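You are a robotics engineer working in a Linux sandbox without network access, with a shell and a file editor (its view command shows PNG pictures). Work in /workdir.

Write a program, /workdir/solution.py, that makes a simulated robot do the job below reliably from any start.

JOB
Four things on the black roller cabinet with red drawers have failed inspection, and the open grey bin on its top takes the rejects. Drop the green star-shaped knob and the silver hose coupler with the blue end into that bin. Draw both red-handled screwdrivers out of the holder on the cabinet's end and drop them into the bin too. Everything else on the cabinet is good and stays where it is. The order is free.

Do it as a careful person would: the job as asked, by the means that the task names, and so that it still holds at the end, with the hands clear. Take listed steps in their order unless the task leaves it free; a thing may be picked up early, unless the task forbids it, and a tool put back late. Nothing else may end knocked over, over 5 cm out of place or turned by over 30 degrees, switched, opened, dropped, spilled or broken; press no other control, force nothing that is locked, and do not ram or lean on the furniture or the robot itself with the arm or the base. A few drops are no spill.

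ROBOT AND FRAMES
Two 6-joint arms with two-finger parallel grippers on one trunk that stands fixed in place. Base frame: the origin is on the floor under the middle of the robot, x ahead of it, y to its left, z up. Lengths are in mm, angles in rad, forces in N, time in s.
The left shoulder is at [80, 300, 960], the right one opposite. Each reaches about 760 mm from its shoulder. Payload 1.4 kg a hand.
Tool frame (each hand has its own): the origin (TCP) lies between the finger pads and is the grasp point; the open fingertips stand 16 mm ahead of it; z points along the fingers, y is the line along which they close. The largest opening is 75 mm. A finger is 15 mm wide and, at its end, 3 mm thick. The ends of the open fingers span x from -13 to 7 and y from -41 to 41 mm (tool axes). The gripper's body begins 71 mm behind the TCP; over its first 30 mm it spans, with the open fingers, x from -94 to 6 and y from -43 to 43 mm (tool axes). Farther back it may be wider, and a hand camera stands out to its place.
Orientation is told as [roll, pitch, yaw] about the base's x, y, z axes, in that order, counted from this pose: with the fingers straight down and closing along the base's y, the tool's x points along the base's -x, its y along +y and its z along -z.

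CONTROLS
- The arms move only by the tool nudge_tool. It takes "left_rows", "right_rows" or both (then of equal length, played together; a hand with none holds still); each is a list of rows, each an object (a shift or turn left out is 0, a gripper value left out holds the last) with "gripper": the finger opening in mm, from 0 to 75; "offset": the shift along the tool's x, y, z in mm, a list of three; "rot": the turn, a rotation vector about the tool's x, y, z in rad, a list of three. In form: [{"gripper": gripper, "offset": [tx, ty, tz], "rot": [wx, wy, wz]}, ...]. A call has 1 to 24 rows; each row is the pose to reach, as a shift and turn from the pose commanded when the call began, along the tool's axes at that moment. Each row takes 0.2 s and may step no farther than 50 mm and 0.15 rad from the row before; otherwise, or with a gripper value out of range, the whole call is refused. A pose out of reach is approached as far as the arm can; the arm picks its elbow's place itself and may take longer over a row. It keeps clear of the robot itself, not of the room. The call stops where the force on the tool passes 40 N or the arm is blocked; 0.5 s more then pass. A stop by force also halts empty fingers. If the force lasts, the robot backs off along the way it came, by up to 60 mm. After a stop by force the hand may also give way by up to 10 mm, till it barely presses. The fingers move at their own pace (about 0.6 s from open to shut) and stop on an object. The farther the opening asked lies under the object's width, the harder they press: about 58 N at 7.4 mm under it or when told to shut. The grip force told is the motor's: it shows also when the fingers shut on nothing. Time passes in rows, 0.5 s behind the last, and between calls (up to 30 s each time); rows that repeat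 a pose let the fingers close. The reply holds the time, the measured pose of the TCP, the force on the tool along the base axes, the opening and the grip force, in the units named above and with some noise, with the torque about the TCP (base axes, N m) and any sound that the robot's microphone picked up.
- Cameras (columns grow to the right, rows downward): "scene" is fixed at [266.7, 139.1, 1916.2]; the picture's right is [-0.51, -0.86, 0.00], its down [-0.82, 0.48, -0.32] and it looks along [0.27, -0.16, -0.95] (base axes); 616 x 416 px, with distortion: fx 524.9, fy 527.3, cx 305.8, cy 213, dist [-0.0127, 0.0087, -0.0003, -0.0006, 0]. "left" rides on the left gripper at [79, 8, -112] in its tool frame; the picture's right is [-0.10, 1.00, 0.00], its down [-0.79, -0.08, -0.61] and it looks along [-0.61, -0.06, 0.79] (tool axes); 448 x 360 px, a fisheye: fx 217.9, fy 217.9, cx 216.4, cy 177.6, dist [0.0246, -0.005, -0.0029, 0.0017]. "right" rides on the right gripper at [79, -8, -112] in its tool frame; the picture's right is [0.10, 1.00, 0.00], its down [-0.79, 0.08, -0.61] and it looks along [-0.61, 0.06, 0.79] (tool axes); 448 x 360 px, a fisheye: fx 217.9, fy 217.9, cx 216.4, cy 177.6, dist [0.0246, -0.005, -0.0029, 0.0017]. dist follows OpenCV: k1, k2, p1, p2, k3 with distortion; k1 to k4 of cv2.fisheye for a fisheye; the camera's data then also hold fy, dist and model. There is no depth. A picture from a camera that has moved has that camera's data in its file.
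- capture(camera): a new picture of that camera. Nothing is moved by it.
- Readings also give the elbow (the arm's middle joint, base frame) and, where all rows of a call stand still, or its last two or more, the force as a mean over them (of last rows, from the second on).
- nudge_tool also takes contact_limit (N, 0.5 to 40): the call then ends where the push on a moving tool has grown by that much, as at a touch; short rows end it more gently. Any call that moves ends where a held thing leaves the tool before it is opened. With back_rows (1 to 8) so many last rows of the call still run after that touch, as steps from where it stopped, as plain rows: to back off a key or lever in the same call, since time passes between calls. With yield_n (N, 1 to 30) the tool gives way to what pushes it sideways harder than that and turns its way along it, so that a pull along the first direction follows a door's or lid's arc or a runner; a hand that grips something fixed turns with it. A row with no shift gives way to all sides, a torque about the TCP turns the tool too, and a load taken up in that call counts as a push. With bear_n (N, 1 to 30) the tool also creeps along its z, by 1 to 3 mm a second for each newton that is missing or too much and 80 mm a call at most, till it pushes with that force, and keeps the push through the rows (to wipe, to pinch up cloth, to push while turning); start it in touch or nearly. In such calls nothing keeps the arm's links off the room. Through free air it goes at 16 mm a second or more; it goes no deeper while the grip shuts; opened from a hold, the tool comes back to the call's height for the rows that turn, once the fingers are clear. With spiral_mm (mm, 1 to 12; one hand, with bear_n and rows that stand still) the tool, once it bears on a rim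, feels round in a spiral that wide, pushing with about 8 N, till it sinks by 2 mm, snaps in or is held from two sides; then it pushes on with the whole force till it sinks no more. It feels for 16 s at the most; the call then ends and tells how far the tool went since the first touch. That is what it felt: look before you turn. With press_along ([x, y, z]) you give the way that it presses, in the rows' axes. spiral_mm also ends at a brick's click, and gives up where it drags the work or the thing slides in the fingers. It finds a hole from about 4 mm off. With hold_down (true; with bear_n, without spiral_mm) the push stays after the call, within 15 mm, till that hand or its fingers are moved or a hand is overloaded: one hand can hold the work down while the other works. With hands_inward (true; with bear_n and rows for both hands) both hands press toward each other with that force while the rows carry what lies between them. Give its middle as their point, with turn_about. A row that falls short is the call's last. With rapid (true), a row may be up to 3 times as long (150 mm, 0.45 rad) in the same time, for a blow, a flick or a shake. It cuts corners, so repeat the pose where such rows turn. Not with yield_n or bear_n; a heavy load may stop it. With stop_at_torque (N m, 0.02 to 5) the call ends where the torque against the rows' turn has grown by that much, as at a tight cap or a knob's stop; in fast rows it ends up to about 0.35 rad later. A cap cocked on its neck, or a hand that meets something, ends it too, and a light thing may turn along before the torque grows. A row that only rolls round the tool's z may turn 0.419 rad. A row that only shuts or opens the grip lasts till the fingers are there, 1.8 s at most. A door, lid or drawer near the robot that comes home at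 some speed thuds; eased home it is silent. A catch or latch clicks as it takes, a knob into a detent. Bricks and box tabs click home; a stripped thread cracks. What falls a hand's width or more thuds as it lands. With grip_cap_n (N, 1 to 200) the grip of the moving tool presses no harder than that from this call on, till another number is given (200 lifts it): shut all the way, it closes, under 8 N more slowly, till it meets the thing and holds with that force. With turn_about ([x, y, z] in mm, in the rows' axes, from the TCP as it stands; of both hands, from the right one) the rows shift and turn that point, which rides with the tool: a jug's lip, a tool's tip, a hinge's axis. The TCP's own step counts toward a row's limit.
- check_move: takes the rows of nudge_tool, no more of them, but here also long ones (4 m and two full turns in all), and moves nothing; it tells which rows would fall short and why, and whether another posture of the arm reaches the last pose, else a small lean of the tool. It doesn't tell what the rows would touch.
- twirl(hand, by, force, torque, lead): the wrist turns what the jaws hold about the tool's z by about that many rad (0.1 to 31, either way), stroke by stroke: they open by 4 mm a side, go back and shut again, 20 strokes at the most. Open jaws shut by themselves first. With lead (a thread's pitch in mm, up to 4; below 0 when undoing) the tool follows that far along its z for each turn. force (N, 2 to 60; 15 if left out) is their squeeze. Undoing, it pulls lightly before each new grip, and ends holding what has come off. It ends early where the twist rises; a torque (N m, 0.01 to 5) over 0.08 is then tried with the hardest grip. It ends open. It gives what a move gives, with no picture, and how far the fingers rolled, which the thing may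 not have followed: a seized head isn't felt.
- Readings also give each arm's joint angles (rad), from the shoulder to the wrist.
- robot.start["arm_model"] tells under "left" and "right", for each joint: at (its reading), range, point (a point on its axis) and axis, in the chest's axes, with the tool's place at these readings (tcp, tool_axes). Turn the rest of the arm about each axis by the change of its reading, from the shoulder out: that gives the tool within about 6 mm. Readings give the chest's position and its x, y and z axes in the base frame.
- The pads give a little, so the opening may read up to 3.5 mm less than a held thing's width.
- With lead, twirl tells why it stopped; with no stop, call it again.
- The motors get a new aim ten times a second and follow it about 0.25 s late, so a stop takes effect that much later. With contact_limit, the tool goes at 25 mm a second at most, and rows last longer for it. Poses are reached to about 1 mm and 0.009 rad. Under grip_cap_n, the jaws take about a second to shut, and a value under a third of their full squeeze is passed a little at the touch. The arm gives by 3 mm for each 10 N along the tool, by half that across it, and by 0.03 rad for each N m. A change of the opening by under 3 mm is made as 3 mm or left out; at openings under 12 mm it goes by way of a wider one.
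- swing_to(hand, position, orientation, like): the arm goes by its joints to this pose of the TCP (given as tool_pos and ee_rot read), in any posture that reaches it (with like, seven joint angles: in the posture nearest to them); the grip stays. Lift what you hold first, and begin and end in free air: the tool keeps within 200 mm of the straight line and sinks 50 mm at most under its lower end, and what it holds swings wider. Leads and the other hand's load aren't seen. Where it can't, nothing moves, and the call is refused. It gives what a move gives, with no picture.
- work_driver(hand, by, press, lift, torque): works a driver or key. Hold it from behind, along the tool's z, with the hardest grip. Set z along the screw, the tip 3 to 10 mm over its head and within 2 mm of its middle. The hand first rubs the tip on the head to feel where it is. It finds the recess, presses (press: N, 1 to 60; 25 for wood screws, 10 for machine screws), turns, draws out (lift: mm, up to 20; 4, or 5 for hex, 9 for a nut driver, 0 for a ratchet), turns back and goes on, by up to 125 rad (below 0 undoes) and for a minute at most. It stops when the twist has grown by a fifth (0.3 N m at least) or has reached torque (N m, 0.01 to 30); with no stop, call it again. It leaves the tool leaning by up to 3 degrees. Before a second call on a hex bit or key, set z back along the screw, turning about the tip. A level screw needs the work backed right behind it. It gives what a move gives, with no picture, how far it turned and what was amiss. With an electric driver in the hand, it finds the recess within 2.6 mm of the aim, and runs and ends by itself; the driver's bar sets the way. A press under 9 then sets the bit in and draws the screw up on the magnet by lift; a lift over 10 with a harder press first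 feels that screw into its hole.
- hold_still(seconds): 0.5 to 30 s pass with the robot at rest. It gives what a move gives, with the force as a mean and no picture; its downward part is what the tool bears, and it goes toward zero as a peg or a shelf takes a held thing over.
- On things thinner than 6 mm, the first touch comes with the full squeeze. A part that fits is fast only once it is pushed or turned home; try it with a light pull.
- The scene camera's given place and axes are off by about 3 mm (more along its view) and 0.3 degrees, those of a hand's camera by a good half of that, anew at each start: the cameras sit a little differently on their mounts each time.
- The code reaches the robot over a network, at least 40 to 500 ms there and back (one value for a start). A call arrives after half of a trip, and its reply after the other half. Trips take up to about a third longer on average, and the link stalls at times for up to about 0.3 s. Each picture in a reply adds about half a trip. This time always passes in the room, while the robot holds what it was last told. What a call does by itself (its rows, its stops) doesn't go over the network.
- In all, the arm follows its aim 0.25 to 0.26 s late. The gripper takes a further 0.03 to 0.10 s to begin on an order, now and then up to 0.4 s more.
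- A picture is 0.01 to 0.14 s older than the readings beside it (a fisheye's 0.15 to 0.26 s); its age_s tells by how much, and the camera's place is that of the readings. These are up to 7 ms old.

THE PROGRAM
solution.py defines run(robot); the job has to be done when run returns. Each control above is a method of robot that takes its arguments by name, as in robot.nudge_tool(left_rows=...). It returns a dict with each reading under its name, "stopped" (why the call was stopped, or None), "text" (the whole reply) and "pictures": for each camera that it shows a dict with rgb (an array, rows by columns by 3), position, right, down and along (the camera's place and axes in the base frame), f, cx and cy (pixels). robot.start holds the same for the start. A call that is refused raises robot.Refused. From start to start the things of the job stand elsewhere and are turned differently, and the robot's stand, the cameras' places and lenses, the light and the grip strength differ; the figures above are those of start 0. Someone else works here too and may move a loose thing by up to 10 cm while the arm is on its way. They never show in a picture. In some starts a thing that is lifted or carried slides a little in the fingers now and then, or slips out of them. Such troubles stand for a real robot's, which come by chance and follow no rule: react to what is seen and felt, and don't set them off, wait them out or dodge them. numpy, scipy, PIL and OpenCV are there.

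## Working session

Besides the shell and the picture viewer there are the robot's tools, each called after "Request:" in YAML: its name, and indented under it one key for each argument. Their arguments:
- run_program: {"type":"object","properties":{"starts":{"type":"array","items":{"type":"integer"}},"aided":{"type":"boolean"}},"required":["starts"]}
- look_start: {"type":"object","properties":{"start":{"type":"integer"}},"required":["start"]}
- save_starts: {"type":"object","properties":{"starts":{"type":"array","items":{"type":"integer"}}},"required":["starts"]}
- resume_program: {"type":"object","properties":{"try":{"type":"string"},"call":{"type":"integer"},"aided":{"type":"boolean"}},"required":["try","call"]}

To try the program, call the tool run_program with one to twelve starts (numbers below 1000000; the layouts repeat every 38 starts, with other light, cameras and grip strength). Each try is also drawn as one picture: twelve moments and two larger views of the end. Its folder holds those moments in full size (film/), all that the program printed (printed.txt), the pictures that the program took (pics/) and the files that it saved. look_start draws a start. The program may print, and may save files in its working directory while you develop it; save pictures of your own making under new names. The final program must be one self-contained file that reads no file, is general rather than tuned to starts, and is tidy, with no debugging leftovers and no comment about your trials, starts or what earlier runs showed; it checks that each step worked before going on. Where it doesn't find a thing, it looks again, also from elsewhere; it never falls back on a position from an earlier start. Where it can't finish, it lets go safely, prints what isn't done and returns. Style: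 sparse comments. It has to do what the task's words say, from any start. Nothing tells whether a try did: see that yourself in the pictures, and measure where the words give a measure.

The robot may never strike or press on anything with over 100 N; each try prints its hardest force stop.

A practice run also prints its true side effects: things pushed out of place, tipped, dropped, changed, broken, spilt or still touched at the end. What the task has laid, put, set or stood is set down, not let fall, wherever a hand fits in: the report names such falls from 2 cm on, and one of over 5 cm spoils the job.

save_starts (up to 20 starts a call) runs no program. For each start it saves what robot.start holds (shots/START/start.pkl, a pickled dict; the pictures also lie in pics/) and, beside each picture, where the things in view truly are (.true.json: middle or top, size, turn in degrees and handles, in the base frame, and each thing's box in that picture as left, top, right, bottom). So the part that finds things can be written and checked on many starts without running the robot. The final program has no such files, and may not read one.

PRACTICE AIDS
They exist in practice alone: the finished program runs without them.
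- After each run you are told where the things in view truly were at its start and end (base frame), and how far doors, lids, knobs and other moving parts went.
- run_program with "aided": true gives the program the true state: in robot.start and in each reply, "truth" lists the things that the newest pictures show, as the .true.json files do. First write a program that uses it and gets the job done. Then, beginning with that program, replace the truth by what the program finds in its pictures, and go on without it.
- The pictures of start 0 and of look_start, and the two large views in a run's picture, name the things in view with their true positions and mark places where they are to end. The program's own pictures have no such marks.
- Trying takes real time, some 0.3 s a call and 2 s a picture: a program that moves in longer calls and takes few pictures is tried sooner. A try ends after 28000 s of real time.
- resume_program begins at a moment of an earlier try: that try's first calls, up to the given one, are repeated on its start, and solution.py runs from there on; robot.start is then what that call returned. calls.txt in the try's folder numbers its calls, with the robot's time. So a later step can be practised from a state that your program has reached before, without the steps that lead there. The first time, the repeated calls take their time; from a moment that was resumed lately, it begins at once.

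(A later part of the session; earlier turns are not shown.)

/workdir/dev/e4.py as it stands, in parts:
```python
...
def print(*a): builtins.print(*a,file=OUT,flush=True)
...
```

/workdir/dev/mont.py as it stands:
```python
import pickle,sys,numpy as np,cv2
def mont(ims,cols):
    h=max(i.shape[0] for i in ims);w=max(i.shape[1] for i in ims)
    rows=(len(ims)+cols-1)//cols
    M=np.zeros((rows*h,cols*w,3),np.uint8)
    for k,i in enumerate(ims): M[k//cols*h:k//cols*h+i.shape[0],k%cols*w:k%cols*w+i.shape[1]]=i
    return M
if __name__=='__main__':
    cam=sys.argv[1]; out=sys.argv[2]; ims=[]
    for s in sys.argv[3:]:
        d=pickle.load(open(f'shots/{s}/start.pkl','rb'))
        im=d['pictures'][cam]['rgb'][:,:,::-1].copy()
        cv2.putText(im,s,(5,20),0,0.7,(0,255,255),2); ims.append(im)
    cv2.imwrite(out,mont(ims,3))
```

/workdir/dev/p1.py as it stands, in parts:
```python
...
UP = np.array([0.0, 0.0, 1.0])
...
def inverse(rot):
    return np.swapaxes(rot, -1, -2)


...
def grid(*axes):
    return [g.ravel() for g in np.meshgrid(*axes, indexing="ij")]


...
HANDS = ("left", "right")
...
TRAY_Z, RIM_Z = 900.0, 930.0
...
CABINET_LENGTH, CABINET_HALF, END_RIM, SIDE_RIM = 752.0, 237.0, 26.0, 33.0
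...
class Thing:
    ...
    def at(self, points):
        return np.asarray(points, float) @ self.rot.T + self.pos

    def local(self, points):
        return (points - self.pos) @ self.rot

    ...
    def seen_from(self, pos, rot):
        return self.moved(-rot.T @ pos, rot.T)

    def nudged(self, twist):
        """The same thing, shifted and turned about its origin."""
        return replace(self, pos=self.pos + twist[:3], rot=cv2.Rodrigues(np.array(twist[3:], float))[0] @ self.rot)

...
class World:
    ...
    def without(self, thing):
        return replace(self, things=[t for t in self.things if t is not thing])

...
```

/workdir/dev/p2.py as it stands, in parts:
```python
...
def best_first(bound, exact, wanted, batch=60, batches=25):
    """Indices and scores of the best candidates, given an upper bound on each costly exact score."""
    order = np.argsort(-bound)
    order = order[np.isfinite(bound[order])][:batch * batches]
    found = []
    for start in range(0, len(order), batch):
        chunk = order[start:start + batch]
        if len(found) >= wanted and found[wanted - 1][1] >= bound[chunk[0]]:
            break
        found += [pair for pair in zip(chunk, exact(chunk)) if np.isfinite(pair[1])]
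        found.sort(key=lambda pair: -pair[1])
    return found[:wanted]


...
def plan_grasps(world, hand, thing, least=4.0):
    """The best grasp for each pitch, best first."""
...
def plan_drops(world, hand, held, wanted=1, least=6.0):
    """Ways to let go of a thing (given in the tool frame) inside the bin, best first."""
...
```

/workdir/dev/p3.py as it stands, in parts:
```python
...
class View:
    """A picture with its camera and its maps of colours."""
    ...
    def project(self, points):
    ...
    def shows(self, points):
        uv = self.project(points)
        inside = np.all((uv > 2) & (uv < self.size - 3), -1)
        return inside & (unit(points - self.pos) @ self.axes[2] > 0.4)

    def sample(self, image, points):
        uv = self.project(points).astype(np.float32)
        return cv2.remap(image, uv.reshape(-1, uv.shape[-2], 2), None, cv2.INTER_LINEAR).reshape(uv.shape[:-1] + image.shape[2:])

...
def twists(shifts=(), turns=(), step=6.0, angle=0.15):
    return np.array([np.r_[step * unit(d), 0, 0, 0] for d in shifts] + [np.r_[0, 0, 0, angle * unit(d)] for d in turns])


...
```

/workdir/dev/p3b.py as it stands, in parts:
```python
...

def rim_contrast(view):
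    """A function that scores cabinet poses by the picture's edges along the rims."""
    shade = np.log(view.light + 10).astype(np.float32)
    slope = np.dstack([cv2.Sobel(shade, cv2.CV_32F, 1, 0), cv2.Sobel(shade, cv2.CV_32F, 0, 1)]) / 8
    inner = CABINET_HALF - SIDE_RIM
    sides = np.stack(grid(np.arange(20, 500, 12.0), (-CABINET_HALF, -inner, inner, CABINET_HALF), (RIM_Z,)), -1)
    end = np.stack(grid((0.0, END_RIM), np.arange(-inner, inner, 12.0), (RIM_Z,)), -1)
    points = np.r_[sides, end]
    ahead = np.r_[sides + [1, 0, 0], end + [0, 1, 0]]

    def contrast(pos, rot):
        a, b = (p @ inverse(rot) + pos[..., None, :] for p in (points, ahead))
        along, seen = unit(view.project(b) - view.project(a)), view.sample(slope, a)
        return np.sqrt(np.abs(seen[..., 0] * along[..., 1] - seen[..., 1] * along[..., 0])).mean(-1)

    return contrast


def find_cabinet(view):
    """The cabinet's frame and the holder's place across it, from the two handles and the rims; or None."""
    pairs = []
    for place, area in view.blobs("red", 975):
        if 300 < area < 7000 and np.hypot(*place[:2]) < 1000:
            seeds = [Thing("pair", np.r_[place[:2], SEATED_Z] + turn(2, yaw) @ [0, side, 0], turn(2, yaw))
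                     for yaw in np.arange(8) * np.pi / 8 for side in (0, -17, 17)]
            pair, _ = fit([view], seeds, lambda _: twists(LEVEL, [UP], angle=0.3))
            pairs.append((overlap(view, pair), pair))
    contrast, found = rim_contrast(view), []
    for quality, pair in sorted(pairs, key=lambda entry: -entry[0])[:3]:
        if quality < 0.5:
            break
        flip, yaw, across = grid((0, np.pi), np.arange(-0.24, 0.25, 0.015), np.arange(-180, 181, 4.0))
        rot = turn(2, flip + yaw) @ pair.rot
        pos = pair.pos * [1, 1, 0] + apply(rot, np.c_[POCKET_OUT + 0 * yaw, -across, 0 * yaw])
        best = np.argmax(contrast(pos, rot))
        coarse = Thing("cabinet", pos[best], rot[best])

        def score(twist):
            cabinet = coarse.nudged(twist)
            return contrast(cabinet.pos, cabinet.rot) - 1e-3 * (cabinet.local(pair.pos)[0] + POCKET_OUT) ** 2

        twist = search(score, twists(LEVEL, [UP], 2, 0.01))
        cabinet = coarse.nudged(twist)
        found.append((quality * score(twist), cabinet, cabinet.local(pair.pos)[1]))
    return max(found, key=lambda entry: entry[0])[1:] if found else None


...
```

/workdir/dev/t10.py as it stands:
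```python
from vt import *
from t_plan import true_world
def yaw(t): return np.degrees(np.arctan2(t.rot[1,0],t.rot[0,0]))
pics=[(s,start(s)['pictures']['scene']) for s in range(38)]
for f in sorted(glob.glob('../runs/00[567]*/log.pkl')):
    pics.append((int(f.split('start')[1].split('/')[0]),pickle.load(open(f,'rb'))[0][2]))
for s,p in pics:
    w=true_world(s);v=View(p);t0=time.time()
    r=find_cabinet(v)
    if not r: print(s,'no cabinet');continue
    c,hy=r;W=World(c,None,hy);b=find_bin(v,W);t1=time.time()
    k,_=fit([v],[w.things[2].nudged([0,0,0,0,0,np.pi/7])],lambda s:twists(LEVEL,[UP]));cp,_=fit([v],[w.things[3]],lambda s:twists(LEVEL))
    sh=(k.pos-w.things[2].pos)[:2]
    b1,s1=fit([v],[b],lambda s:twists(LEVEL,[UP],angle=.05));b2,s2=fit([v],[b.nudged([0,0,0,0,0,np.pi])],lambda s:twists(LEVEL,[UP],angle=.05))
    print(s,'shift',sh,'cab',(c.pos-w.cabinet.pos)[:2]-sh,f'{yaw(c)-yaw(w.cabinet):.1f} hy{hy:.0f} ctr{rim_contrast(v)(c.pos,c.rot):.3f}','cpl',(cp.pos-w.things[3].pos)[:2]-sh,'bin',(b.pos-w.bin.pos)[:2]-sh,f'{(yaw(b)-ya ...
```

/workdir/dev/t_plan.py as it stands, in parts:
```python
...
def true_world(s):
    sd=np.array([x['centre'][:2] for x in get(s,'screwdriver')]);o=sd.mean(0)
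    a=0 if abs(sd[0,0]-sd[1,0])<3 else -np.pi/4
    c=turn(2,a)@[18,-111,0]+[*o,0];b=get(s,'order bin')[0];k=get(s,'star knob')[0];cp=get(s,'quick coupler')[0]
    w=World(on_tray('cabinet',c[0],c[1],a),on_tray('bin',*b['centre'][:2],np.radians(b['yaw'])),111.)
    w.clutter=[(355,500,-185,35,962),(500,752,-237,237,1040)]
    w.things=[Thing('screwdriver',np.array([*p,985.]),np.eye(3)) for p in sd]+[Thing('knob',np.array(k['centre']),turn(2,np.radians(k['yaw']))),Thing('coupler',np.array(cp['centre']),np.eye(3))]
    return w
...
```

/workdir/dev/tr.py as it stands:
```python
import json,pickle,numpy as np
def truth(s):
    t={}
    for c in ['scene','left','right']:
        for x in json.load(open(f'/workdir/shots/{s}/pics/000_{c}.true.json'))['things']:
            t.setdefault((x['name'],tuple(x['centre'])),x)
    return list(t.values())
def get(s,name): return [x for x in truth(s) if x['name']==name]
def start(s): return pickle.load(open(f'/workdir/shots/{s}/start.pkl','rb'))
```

```bash
cd /workdir/dev && cat > t11.py <<'E'
from vt import *
from t_plan import true_world
ims=[]
for s in map(int,sys.argv[1:]):
    p=start(s)['pictures']['scene'];v=View(p);c,hy=find_cabinet(v);z=2
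    im=cv2.resize(p['rgb'][:,:,::-1],None,fx=z,fy=z,interpolation=cv2.INTER_CUBIC)
    P=np.r_[np.stack(grid(np.arange(20,500,12.),(-237,-204,204,237),(930,)),-1),np.stack(grid((0.,26),np.arange(-204,204,12.),(930,)),-1)]
    for u in v.project(c.at(P)): cv2.circle(im,tuple(np.rint((u+.5)*z-.5).astype(int).tolist()),1,(0,255,255),-1)
    ims.append(im[:,150:1050])
cv2.imwrite('../view/a.png',mont(ims,2))
E
python3 t11.py 30 37 26 2
```

```text
(no output)
```

View /workdir/view/a.png

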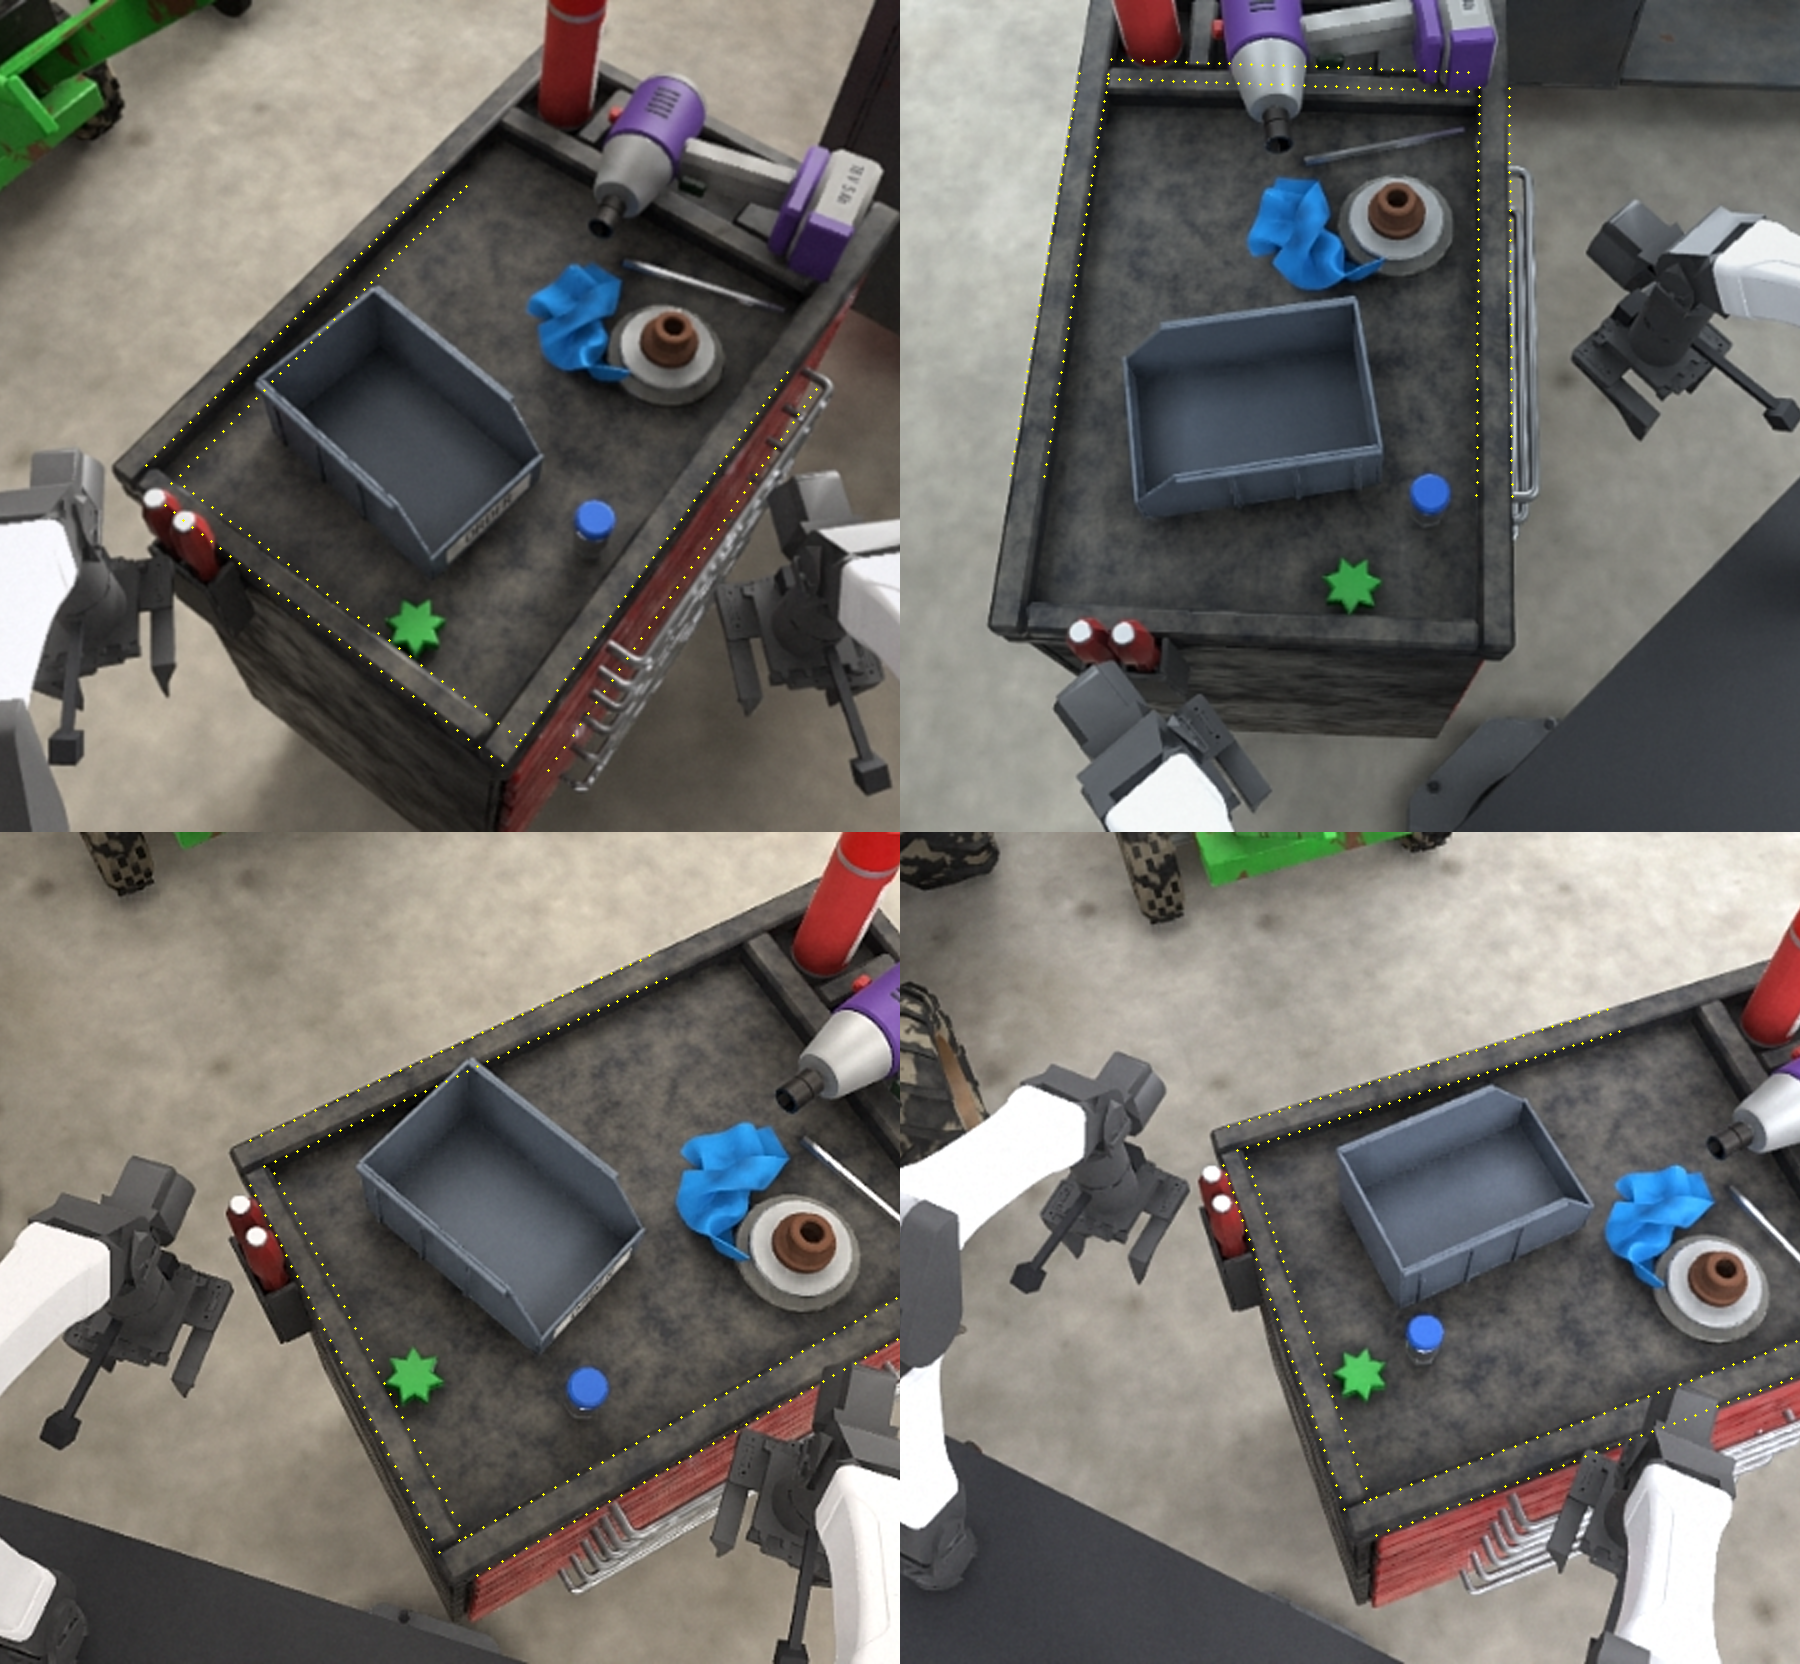

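```bash
cd /workdir/dev && python3 - <<'E'
s=open('p3b.py').read()
a=s.index('def rim_contrast');b=s.index('def find_cabinet')
s=s[:a]+'''def rim_contrast(view, pos, rot):
    """How well cabinet poses explain the picture: a rim's top is lighter than its faces and darker than the floor."""
    inner = CABINET_HALF - SIDE_RIM
    edges = [(x, side * y, 0, side * way, way > 0) for x in np.arange(20, 500, 12) for side in (-1, 1)
             for y, way in ((CABINET_HALF, 1), (inner, -1))]
    edges += [(x, y, way, 0, way < 0) for y in np.arange(-inner, inner, 12) for x, way in ((0, -1), (END_RIM, 1))]
    x, y, off_x, off_y, outer = np.array(edges, float).T
    points = np.c_[x, y, RIM_Z + 0 * x] @ inverse(rot) + pos[..., None, :]
    off = np.c_[off_x, off_y, 0 * x] @ inverse(rot)
    step = np.log((view.sample(view.light, points - 3 * off) + 10) / (view.sample(view.light, points + 3 * off) + 10))
    against_floor = outer * (np.sum((view.pos - points) * off, -1) < 20)
    return np.mean(np.tanh(3 * step) * (1 - 3 * against_floor) * view.shows(points), -1)


'''+s[b:]
s=s.replace("np.hypot(*place[:2]) < 1000","np.hypot(*place[:2]) < 850").replace("contrast, found = rim_contrast(view), []","found = []")
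s=s.replace("np.argmax(contrast(pos, rot))","np.argmax(rim_contrast(view, pos, rot))").replace("return contrast(cabinet.pos","return rim_contrast(view, cabinet.pos").replace("- 1e-3 * (cab","- 2e-3 * (cab")
open('p3b.py','w').write(s)
E
sed -i 's/rim_contrast(v)(c.pos,c.rot)/rim_contrast(v,c.pos,c.rot)/' t10.py; python3 t10.py | cut -c1-75 | paste - -
```

```text
0 shift [ 0.5 -0.8] cab [0.1 1.4] -0.0 hy111 ctr0.942 cpl [0.4 1. ] bin [1.	1 shift [5.4 2. ] cab [0.9 3.4] -0.3 hy110 ctr0.730 cpl [-0.6  0.7] bin [1.
2 shift [-2.5 -0.3] cab [-3.  -3.9] 0.1 hy116 ctr0.684 cpl [-0.4 -0.3] bin 	3 shift [ 1.2 -4. ] cab [-23.4 -22.7] -0.3 hy145 ctr0.732 cpl [ 0.6 -0.5] b
4 shift [6.6 1.9] cab [-1.5  0.8] -0.2 hy108 ctr1.231 cpl [ 0.1 -0.8] bin [	5 shift [2.5 4.1] cab [-4.8 -0.7] 0.3 hy115 ctr0.852 cpl [ 0.5 -1.7] bin [ 
6 shift [5.5 2.5] cab [-2.8 -1.9] 0.2 hy114 ctr0.987 cpl [-1.4 -0.9] bin [0	7 shift [ 0.1 -0.2] cab [-2.7 -1.3] -0.0 hy114 ctr0.948 cpl [-1.7  0.5] bin
8 shift [10.6  0.5] cab [-3.9 -0.6] 0.0 hy114 ctr0.685 cpl [-3.3  0.6] bin 	9 shift [-1.2  0.6] cab [-1.   2.1] 0.2 hy109 ctr1.325 cpl [-0.7 -1.1] bin 
10 shift [-1.5  4.2] cab [-1.2 -0.9] 0.1 hy114 ctr0.974 cpl [0.5 0.4] bin [	11 shift [-6.8 -1.6] cab [-22.3 -24. ] -0.3 hy145 ctr0.652 cpl [1.7 0.6] bi
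12 shift [-2.   5.7] cab [-2.   0.8] -0.1 hy112 ctr0.787 cpl [-0.7 -1.8] bi	13 shift [ 2.3 -1.8] cab [2.4 0.6] -0.2 hy110 ctr0.643 cpl [-0.3 -1.1] bin 
14 shift [-4.9  2.6] cab [-2.4  3.3] 0.1 hy106 ctr0.882 cpl [-1.8 -0.6] bin	15 shift [0.3 1.5] cab [ 0.8 -3.4] 0.2 hy113 ctr0.987 cpl [ 0.5 -1.3] bin [
16 shift [ 1.4 -2.9] cab [-0.2 -0.6] -0.2 hy114 ctr0.705 cpl [0.  1.8] bin 	17 shift [1.4 4.7] cab [2.8 2.6] -0.4 hy109 ctr0.975 cpl [0.7 2.2] bin [-1.
18 shift [-1.7  1.2] cab [-3.7 -0. ] 0.1 hy112 ctr1.219 cpl [-1.1 -0.8] bin	19 shift [1.2 2.3] cab [2.6 1.8] -0.4 hy108 ctr1.306 cpl [0.5 0.5] bin [ 0.
20 shift [ 1.  -3.5] cab [-2.9  1.5] -0.1 hy113 ctr0.954 cpl [-1.4  1.8] bi	21 shift [3.2 5.7] cab [-1.6 -1.2] 0.0 hy113 ctr1.118 cpl [-0.2 -0.7] bin [
22 shift [6.7 3.3] cab [0.8 0.7] -0.2 hy111 ctr0.906 cpl [ 0.  -0.6] bin [1	23 shift [-7.3  1.6] cab [-0.7  0.5] 0.0 hy113 ctr1.079 cpl [ 1.7 -0.4] bin
24 shift [3.7 9.5] cab [-26.9 -22.1] 0.0 hy145 ctr0.922 cpl [-1.  -0.4] bin	25 shift [ 5.1 -6. ] cab [-0.3  2.5] 0.3 hy110 ctr0.856 cpl [-1.   0.6] bin
26 shift [-2.5  7.5] cab [-1.6 -4.4] -0.3 hy114 ctr0.555 cpl [-1.2 -1.6] bi	27 shift [-0.8 -3.8] cab [-26.3 -23.9] 0.1 hy146 ctr0.751 cpl [-1.3  1.3] b
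28 shift [-0.8  2.3] cab [1.2 1.4] -0.2 hy110 ctr0.986 cpl [-1.4 -0.1] bin 	29 shift [ 4.2 -2. ] cab [-1.4 -0.7] -0.0 hy112 ctr1.011 cpl [-2.   1.5] bi
30 shift [3.7 4.4] cab [0.8 2.6] -0.1 hy110 ctr0.734 cpl [0.3 1.2] bin [3.4	31 shift [-0.1  4.7] cab [-0. -1.] 0.1 hy111 ctr1.169 cpl [ 1.1 -1.7] bin [
32 shift [ 7.6 -1. ] cab [-1.1  1.1] 0.0 hy114 ctr0.841 cpl [-0.9 -2.3] bin	33 shift [-5.3  1.4] cab [3.2 0.2] -0.6 hy112 ctr0.978 cpl [0.1 1.9] bin [-
34 shift [ 4.  -1.8] cab [-0.5 -1.3] -0.5 hy112 ctr0.912 cpl [-3.  -0.4] bi	35 shift [-2.5 -0.5] cab [-2.3  0.5] -0.1 hy113 ctr1.093 cpl [-0.5  1.6] bi
36 shift [1.4 1.6] cab [ 0.3 -0. ] 0.1 hy112 ctr0.922 cpl [0.8 2. ] bin [1.	37 shift [-0.7 -0.6] cab [0.1 0.1] -0.2 hy112 ctr1.012 cpl [0.6 0.5] bin [ 
0 shift [ 0.4 -0.8] cab [0.2 1.2] 0.0 hy111 ctr0.929 cpl [0.4 0.9] bin [1.7	16 shift [ 1.4 -3. ] cab [-0.3 -0.3] -0.2 hy114 ctr0.729 cpl [-0.   1.8] bi
21 shift [3.5 5.7] cab [-1.9 -1.1] 0.0 hy113 ctr1.106 cpl [-0.5 -0.8] bin [	27 shift [-1.2 -3.5] cab [-25.7 -24. ] 0.0 hy146 ctr0.750 cpl [-1.  1.] bin
4 shift [7.  1.9] cab [-1.8  0.9] -0.2 hy108 ctr1.221 cpl [-0.3 -0.8] bin [	5 shift [2.5 4.2] cab [-4.9 -0.8] 0.3 hy116 ctr0.845 cpl [ 0.6 -1.6] bin [ 
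9 shift [-1.   0.7] cab [-1.2  2. ] 0.2 hy109 ctr1.322 cpl [-0.9 -1.3] bin 	21 shift [3.5 5.7] cab [-1.9 -1.1] 0.0 hy113 ctr1.106 cpl [-0.5 -0.8] bin [
27 shift [-1.1 -3.5] cab [-25.7 -24.2] 0.1 hy146 ctr0.749 cpl [-1.1  0.9] b	
```

```bash
cd /workdir/dev && cat > t12.py <<'E'
from vt import *
from t_plan import true_world
inner = CABINET_HALF - SIDE_RIM
edges = [(x, side * y, 0, side * way, way > 0) for x in np.arange(20, 500, 12) for side in (-1, 1) for y, way in ((CABINET_HALF, 1), (inner, -1))]
edges += [(x, y, way, 0, way < 0) for y in np.arange(-inner, inner, 12) for x, way in ((0, -1), (END_RIM, 1))]
x, y, off_x, off_y, outer = np.array(edges, float).T
res={}
for s in range(38):
    w=true_world(s);view=View(start(s)['pictures']['scene'])
    k,_=fit([view],[w.things[2].nudged([0,0,0,0,0,np.pi/7])],lambda s:twists(LEVEL,[UP]));sh=k.pos-w.things[2].pos
    dy=np.arange(-60,61,1.);pos=w.cabinet.at(np.c_[0*dy,dy,0*dy])+sh;rot=np.tile(w.cabinet.rot,(len(dy),1,1))
    points = np.c_[x, y, RIM_Z + 0 * x] @ inverse(rot) + pos[..., None, :]
    off = np.c_[off_x, off_y, 0 * x] @ inverse(rot)
    L=lambda d:np.log(view.sample(view.light, points + d * off) + 10)
    V=lambda d:np.minimum(view.sample(view.vivid, points + d * off),.6)
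    step=L(-3)-L(3);af=outer * (np.sum((view.pos - points) * off, -1) < 20);sh_=view.shows(points)
    m=lambda a:np.mean(a*sh_,-1)
    var={'t3':m(np.tanh(3*step)*(1-3*af)),'t1':m(np.tanh(step)*(1-3*af)),'t1.5':m(np.tanh(1.5*step)*(1-2*af)),'t1v':m(np.tanh(step)*(1-3*af)-V(-8)),
     't1v2':m(np.tanh(step)*(1-3*af)-2*V(-8)),'t2v2':m(np.tanh(2*step)*(1-3*af)-2*V(-8)-2*V(-20)),'absv':m(np.sqrt(np.abs(step))-V(-8)),'abs2':m(np.sqrt(np.abs(L(-2)-L(2)))-V(-8)-V(-20)),
     't1vv':m(np.tanh(step)*(1-3*af)-V(-6)-V(-18)),'t1vo':m(np.tanh(step)*(1-3*af)-V(-6)-V(-18)+outer*(V(6)-V(-3)))}
    for n,a in var.items():
        near=np.abs(dy)<10;res.setdefault(n,[]).append((dy[near][np.argmax(a[near])],(a[near].max()-a[~near].max())/(a.max()-np.median(a)),a.max()))
for n,r in res.items():
    r=np.array(r);print(n,'bias',r[:,0].mean().round(1),'sd',r[:,0].std().round(1),'max',np.abs(r[:,0]).max(),'margins',np.sort(r[:,1])[:5].round(2).tolist(),'min score',r[:,2].min().round(2))
E
python3 t12.py
```

```text
t3 bias -0.6 sd 2.0 max 5.0 margins [-0.37, -0.28, -0.24, -0.03, 0.14] min score 0.52
t1 bias -0.4 sd 1.8 max 4.0 margins [-0.36, -0.32, -0.19, -0.02, 0.13] min score 0.27
t1.5 bias -0.5 sd 2.1 max 5.0 margins [-0.32, -0.23, -0.15, 0.08, 0.14] min score 0.25
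t1v bias -0.4 sd 1.8 max 4.0 margins [-0.22, -0.08, 0.01, 0.19, 0.32] min score 0.23
t1v2 bias -0.4 sd 1.8 max 4.0 margins [-0.06, 0.21, 0.23, 0.38, 0.41] min score 0.18
t2v2 bias -0.6 sd 1.9 max 5.0 margins [-0.09, 0.11, 0.13, 0.33, 0.43] min score 0.27
absv bias -0.7 sd 2.2 max 6.0 margins [0.3, 0.3, 0.32, 0.36, 0.39] min score 0.43
abs2 bias -0.7 sd 2.2 max 6.0 margins [0.25, 0.3, 0.32, 0.35, 0.38] min score 0.32
t1vv bias -0.4 sd 1.8 max 4.0 margins [-0.11, 0.08, 0.13, 0.26, 0.36] min score 0.18
t1vo bias -0.4 sd 1.7 max 4.0 margins [0.14, 0.28, 0.28, 0.33, 0.4] min score 0.24
```

```bash
cd /workdir/dev && python3 - <<'E'
s=open('t12.py').read()
a=s.index("    var={");b=s.index("    for n,a in var")
s=s[:a]+'''    A=np.sqrt(np.abs(step));T=np.tanh(step)*(1-3*af)
    var={'absv':m(A-V(-8)),'abs2v':m(A-2*V(-8)),'mix':m(A+T-2*V(-8)),'mix3':m(A+T-3*V(-8)),'mix.5':m(A+.5*T-2*V(-8)),'mixo':m(A+T-2*V(-8)+outer*(V(6)-V(-3))),'af':m(A*(1+af)-2*V(-8)),'afv':m(A*(1+af)-3*V(-5))}
'''+s[b:]
open('t12.py','w').write(s)
E
python3 t12.py
```

```text
absv bias -0.7 sd 2.2 max 6.0 margins [0.3, 0.3, 0.32, 0.36, 0.39] min score 0.43
abs2v bias -0.6 sd 2.2 max 6.0 margins [0.27, 0.31, 0.32, 0.36, 0.38] min score 0.38
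mix bias -0.5 sd 1.9 max 5.0 margins [0.03, 0.22, 0.23, 0.35, 0.35] min score 0.68
mix3 bias -0.5 sd 1.9 max 5.0 margins [0.11, 0.32, 0.35, 0.37, 0.4] min score 0.63
mix.5 bias -0.6 sd 1.9 max 5.0 margins [0.17, 0.35, 0.36, 0.4, 0.42] min score 0.53
mixo bias -0.6 sd 1.9 max 5.0 margins [0.14, 0.29, 0.3, 0.38, 0.38] min score 0.76
af bias -0.6 sd 1.9 max 5.0 margins [0.09, 0.24, 0.28, 0.35, 0.38] min score 0.51
afv bias -0.6 sd 2.0 max 5.0 margins [0.23, 0.34, 0.35, 0.4, 0.41] min score 0.46
```

```bash
cd /workdir/dev && python3 - <<'E'
s=open('p3b.py').read()
a=s.index('def rim_contrast');b=s.index('def find_cabinet')
s=s[:a]+'''def rim_contrast(view, pos, rot):
    """How well cabinet poses explain the picture: the rims are grey strips between sharp edges."""
    edges = [(x, side * y, 0, side * way) for x in np.arange(20, 500, 12) for side in (-1, 1)
             for y, way in ((CABINET_HALF, 1), (CABINET_HALF - SIDE_RIM, -1))]
    edges += [(x, y, way, 0) for y in np.arange(-200, 201, 12) for x, way in ((0, -1), (END_RIM, 1))]
    x, y, off_x, off_y = np.array(edges, float).T
    points = np.c_[x, y, RIM_Z + 0 * x] @ inverse(rot) + pos[..., None, :]
    off = np.c_[off_x, off_y, 0 * x] @ inverse(rot)
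    step = np.log((view.sample(view.light, points - 3 * off) + 10) / (view.sample(view.light, points + 3 * off) + 10))
    tint = np.minimum(view.sample(view.vivid, points - 8 * off), 0.6)
    return np.mean((np.sqrt(np.abs(step)) - tint) * view.shows(points), -1)


'''+s[b:]
s=s.replace("- 2e-3 * (cab","- 1e-3 * (cab")
open('p3b.py','w').write(s)
E
python3 t10.py | awk '{print}' | cut -c1-62 | paste - - -
cat > t13.py <<'E'
from t_plan import *
w=true_world(12);w.things=w.things[2:3];k=w.things[0]
print(w.cabinet.local(k.pos),w.bin.local(k.pos))
for h in HANDS:
  for least in(4,0,-4):
    g=plan_grasps(w,h,k,least);print(h,least,[(round(x.score),x.rot[:,2].round(2).tolist()) for x in g[:4]])
    for x in g[:3]: print('  drops',[round(d.score) for d in plan_drops(replace(w.without(k),bin_level=934),h,k.seen_from(x.pos,x.rot))])
E
python3 t13.py
```

```text
0 shift [ 0.5 -0.8] cab [0.5 1.4] -0.0 hy110 ctr0.595 cpl [0.4	1 shift [5.4 2. ] cab [-0.1  2.4] -0.1 hy112 ctr0.513 cpl [-0.	2 shift [-2.5 -0.3] cab [-6.1 -4.5] 0.3 hy118 ctr0.510 cpl [-0
3 shift [ 1.2 -4. ] cab [-0.5 -1.6] -0.1 hy114 ctr0.549 cpl [ 	4 shift [6.6 1.9] cab [-0.6  0.1] -0.1 hy109 ctr0.661 cpl [ 0.	5 shift [2.5 4.1] cab [-2.1 -0.3] 0.2 hy113 ctr0.547 cpl [ 0.5
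6 shift [5.5 2.5] cab [-1.6 -0. ] 0.1 hy111 ctr0.636 cpl [-1.4	7 shift [ 0.1 -0.2] cab [-0.3  0.6] -0.3 hy111 ctr0.606 cpl [-	8 shift [10.6  0.5] cab [-2.2 -3.4] 0.1 hy115 ctr0.478 cpl [-3
9 shift [-1.2  0.6] cab [-1.6  1.8] 0.2 hy109 ctr0.676 cpl [-0	10 shift [-1.5  4.2] cab [-0.9 -0.2] 0.1 hy113 ctr0.567 cpl [0	11 shift [-6.8 -1.6] cab [-0.1 -2.6] -0.1 hy115 ctr0.580 cpl [
12 shift [-2.   5.7] cab [-3.3 -2.8] -0.1 hy115 ctr0.602 cpl [	13 shift [ 2.3 -1.8] cab [1.6 0.2] -0.1 hy111 ctr0.438 cpl [-0	14 shift [-4.9  2.6] cab [-2.2  3.9] -0.2 hy105 ctr0.591 cpl [
15 shift [0.3 1.5] cab [ 1.3 -3.1] 0.1 hy112 ctr0.570 cpl [ 0.	16 shift [ 1.4 -2.9] cab [-1.9 -2.5] -0.1 hy117 ctr0.566 cpl [	17 shift [1.4 4.7] cab [2.6 2.2] -0.3 hy109 ctr0.570 cpl [0.7 
18 shift [-1.7  1.2] cab [-1.9 -0.2] -0.1 hy111 ctr0.640 cpl [	19 shift [1.2 2.3] cab [2.2 1.5] -0.4 hy109 ctr0.669 cpl [0.5 	20 shift [ 1.  -3.5] cab [-0.3 -0.9] -0.1 hy113 ctr0.560 cpl [
21 shift [3.2 5.7] cab [ 0.3 -0.1] -0.1 hy111 ctr0.619 cpl [-0	22 shift [6.7 3.3] cab [-0.9  0.8] -0.1 hy111 ctr0.532 cpl [ 0	23 shift [-7.3  1.6] cab [0.9 0.8] -0.0 hy112 ctr0.598 cpl [ 1
24 shift [3.7 9.5] cab [-3.2 -0.4] 0.0 hy113 ctr0.567 cpl [-1.	25 shift [ 5.1 -6. ] cab [-1.4  2.8] 0.4 hy110 ctr0.484 cpl [-	26 shift [-2.5  7.5] cab [-2.3 -5.2] -0.0 hy115 ctr0.587 cpl [
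27 shift [-0.8 -3.8] cab [-1.6  0. ] -0.1 hy111 ctr0.523 cpl [	28 shift [-0.8  2.3] cab [-0.1  1.8] -0.2 hy110 ctr0.588 cpl [	29 shift [ 4.2 -2. ] cab [-1.4 -0.2] -0.0 hy112 ctr0.589 cpl [
30 shift [3.7 4.4] cab [1.2 2.4] -0.1 hy110 ctr0.544 cpl [0.3 	31 shift [-0.1  4.7] cab [ 1.5 -1.6] -0.0 hy110 ctr0.640 cpl [	32 shift [ 7.6 -1. ] cab [0.7 0.7] -0.2 hy113 ctr0.532 cpl [-0
33 shift [-5.3  1.4] cab [3.8 0.6] -0.6 hy111 ctr0.558 cpl [0.	34 shift [ 4.  -1.8] cab [-0.8 -1. ] -0.5 hy112 ctr0.543 cpl [	35 shift [-2.5 -0.5] cab [-0.6 -0.5] -0.2 hy113 ctr0.569 cpl [
36 shift [1.4 1.6] cab [0.6 2.4] 0.1 hy110 ctr0.555 cpl [0.8 2	37 shift [-0.7 -0.6] cab [0.5 2.5] -0.5 hy110 ctr0.579 cpl [0.	0 shift [ 0.4 -0.8] cab [0.6 1.4] -0.0 hy110 ctr0.589 cpl [0.4
16 shift [ 1.4 -3. ] cab [-2.4 -2.4] -0.1 hy117 ctr0.575 cpl [	21 shift [3.5 5.7] cab [-0.1 -0.1] -0.1 hy111 ctr0.613 cpl [-0	27 shift [-1.2 -3.5] cab [-1.5 -0.6] -0.1 hy112 ctr0.521 cpl [
4 shift [7.  1.9] cab [-1.3 -0.4] -0.1 hy109 ctr0.653 cpl [-0.	5 shift [2.5 4.2] cab [-2.  -0.2] 0.1 hy113 ctr0.547 cpl [ 0.6	9 shift [-1.   0.7] cab [-1.9  1.8] 0.2 hy110 ctr0.671 cpl [-0
21 shift [3.5 5.7] cab [-0.1 -0.1] -0.1 hy111 ctr0.613 cpl [-0	27 shift [-1.1 -3.5] cab [-1.5 -0.4] -0.1 hy112 ctr0.521 cpl [	
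[ 55.18555185  26.50073965 910.        ] [-142.56396667   65.76865064  910.        ]
left 4 []
left 0 [(-20, [0.3, -0.4, -0.87]), (-27, [0.34, -0.46, -0.82]), (-31, [0.3, -0.16, -0.94]), (-33, [0.38, -0.52, -0.77])]
  drops [-16]
  drops [-16]
  drops [-16]
left -4 [(-14, [0.3, -0.4, -0.87]), (-18, [0.34, -0.46, -0.82]), (-20, [0.3, -0.16, -0.94]), (-21, [0.37, -0.2, -0.91])]
  drops [-16]
  drops [-16]
  drops [-16]
right 4 []
right 0 []
right -4 []
```

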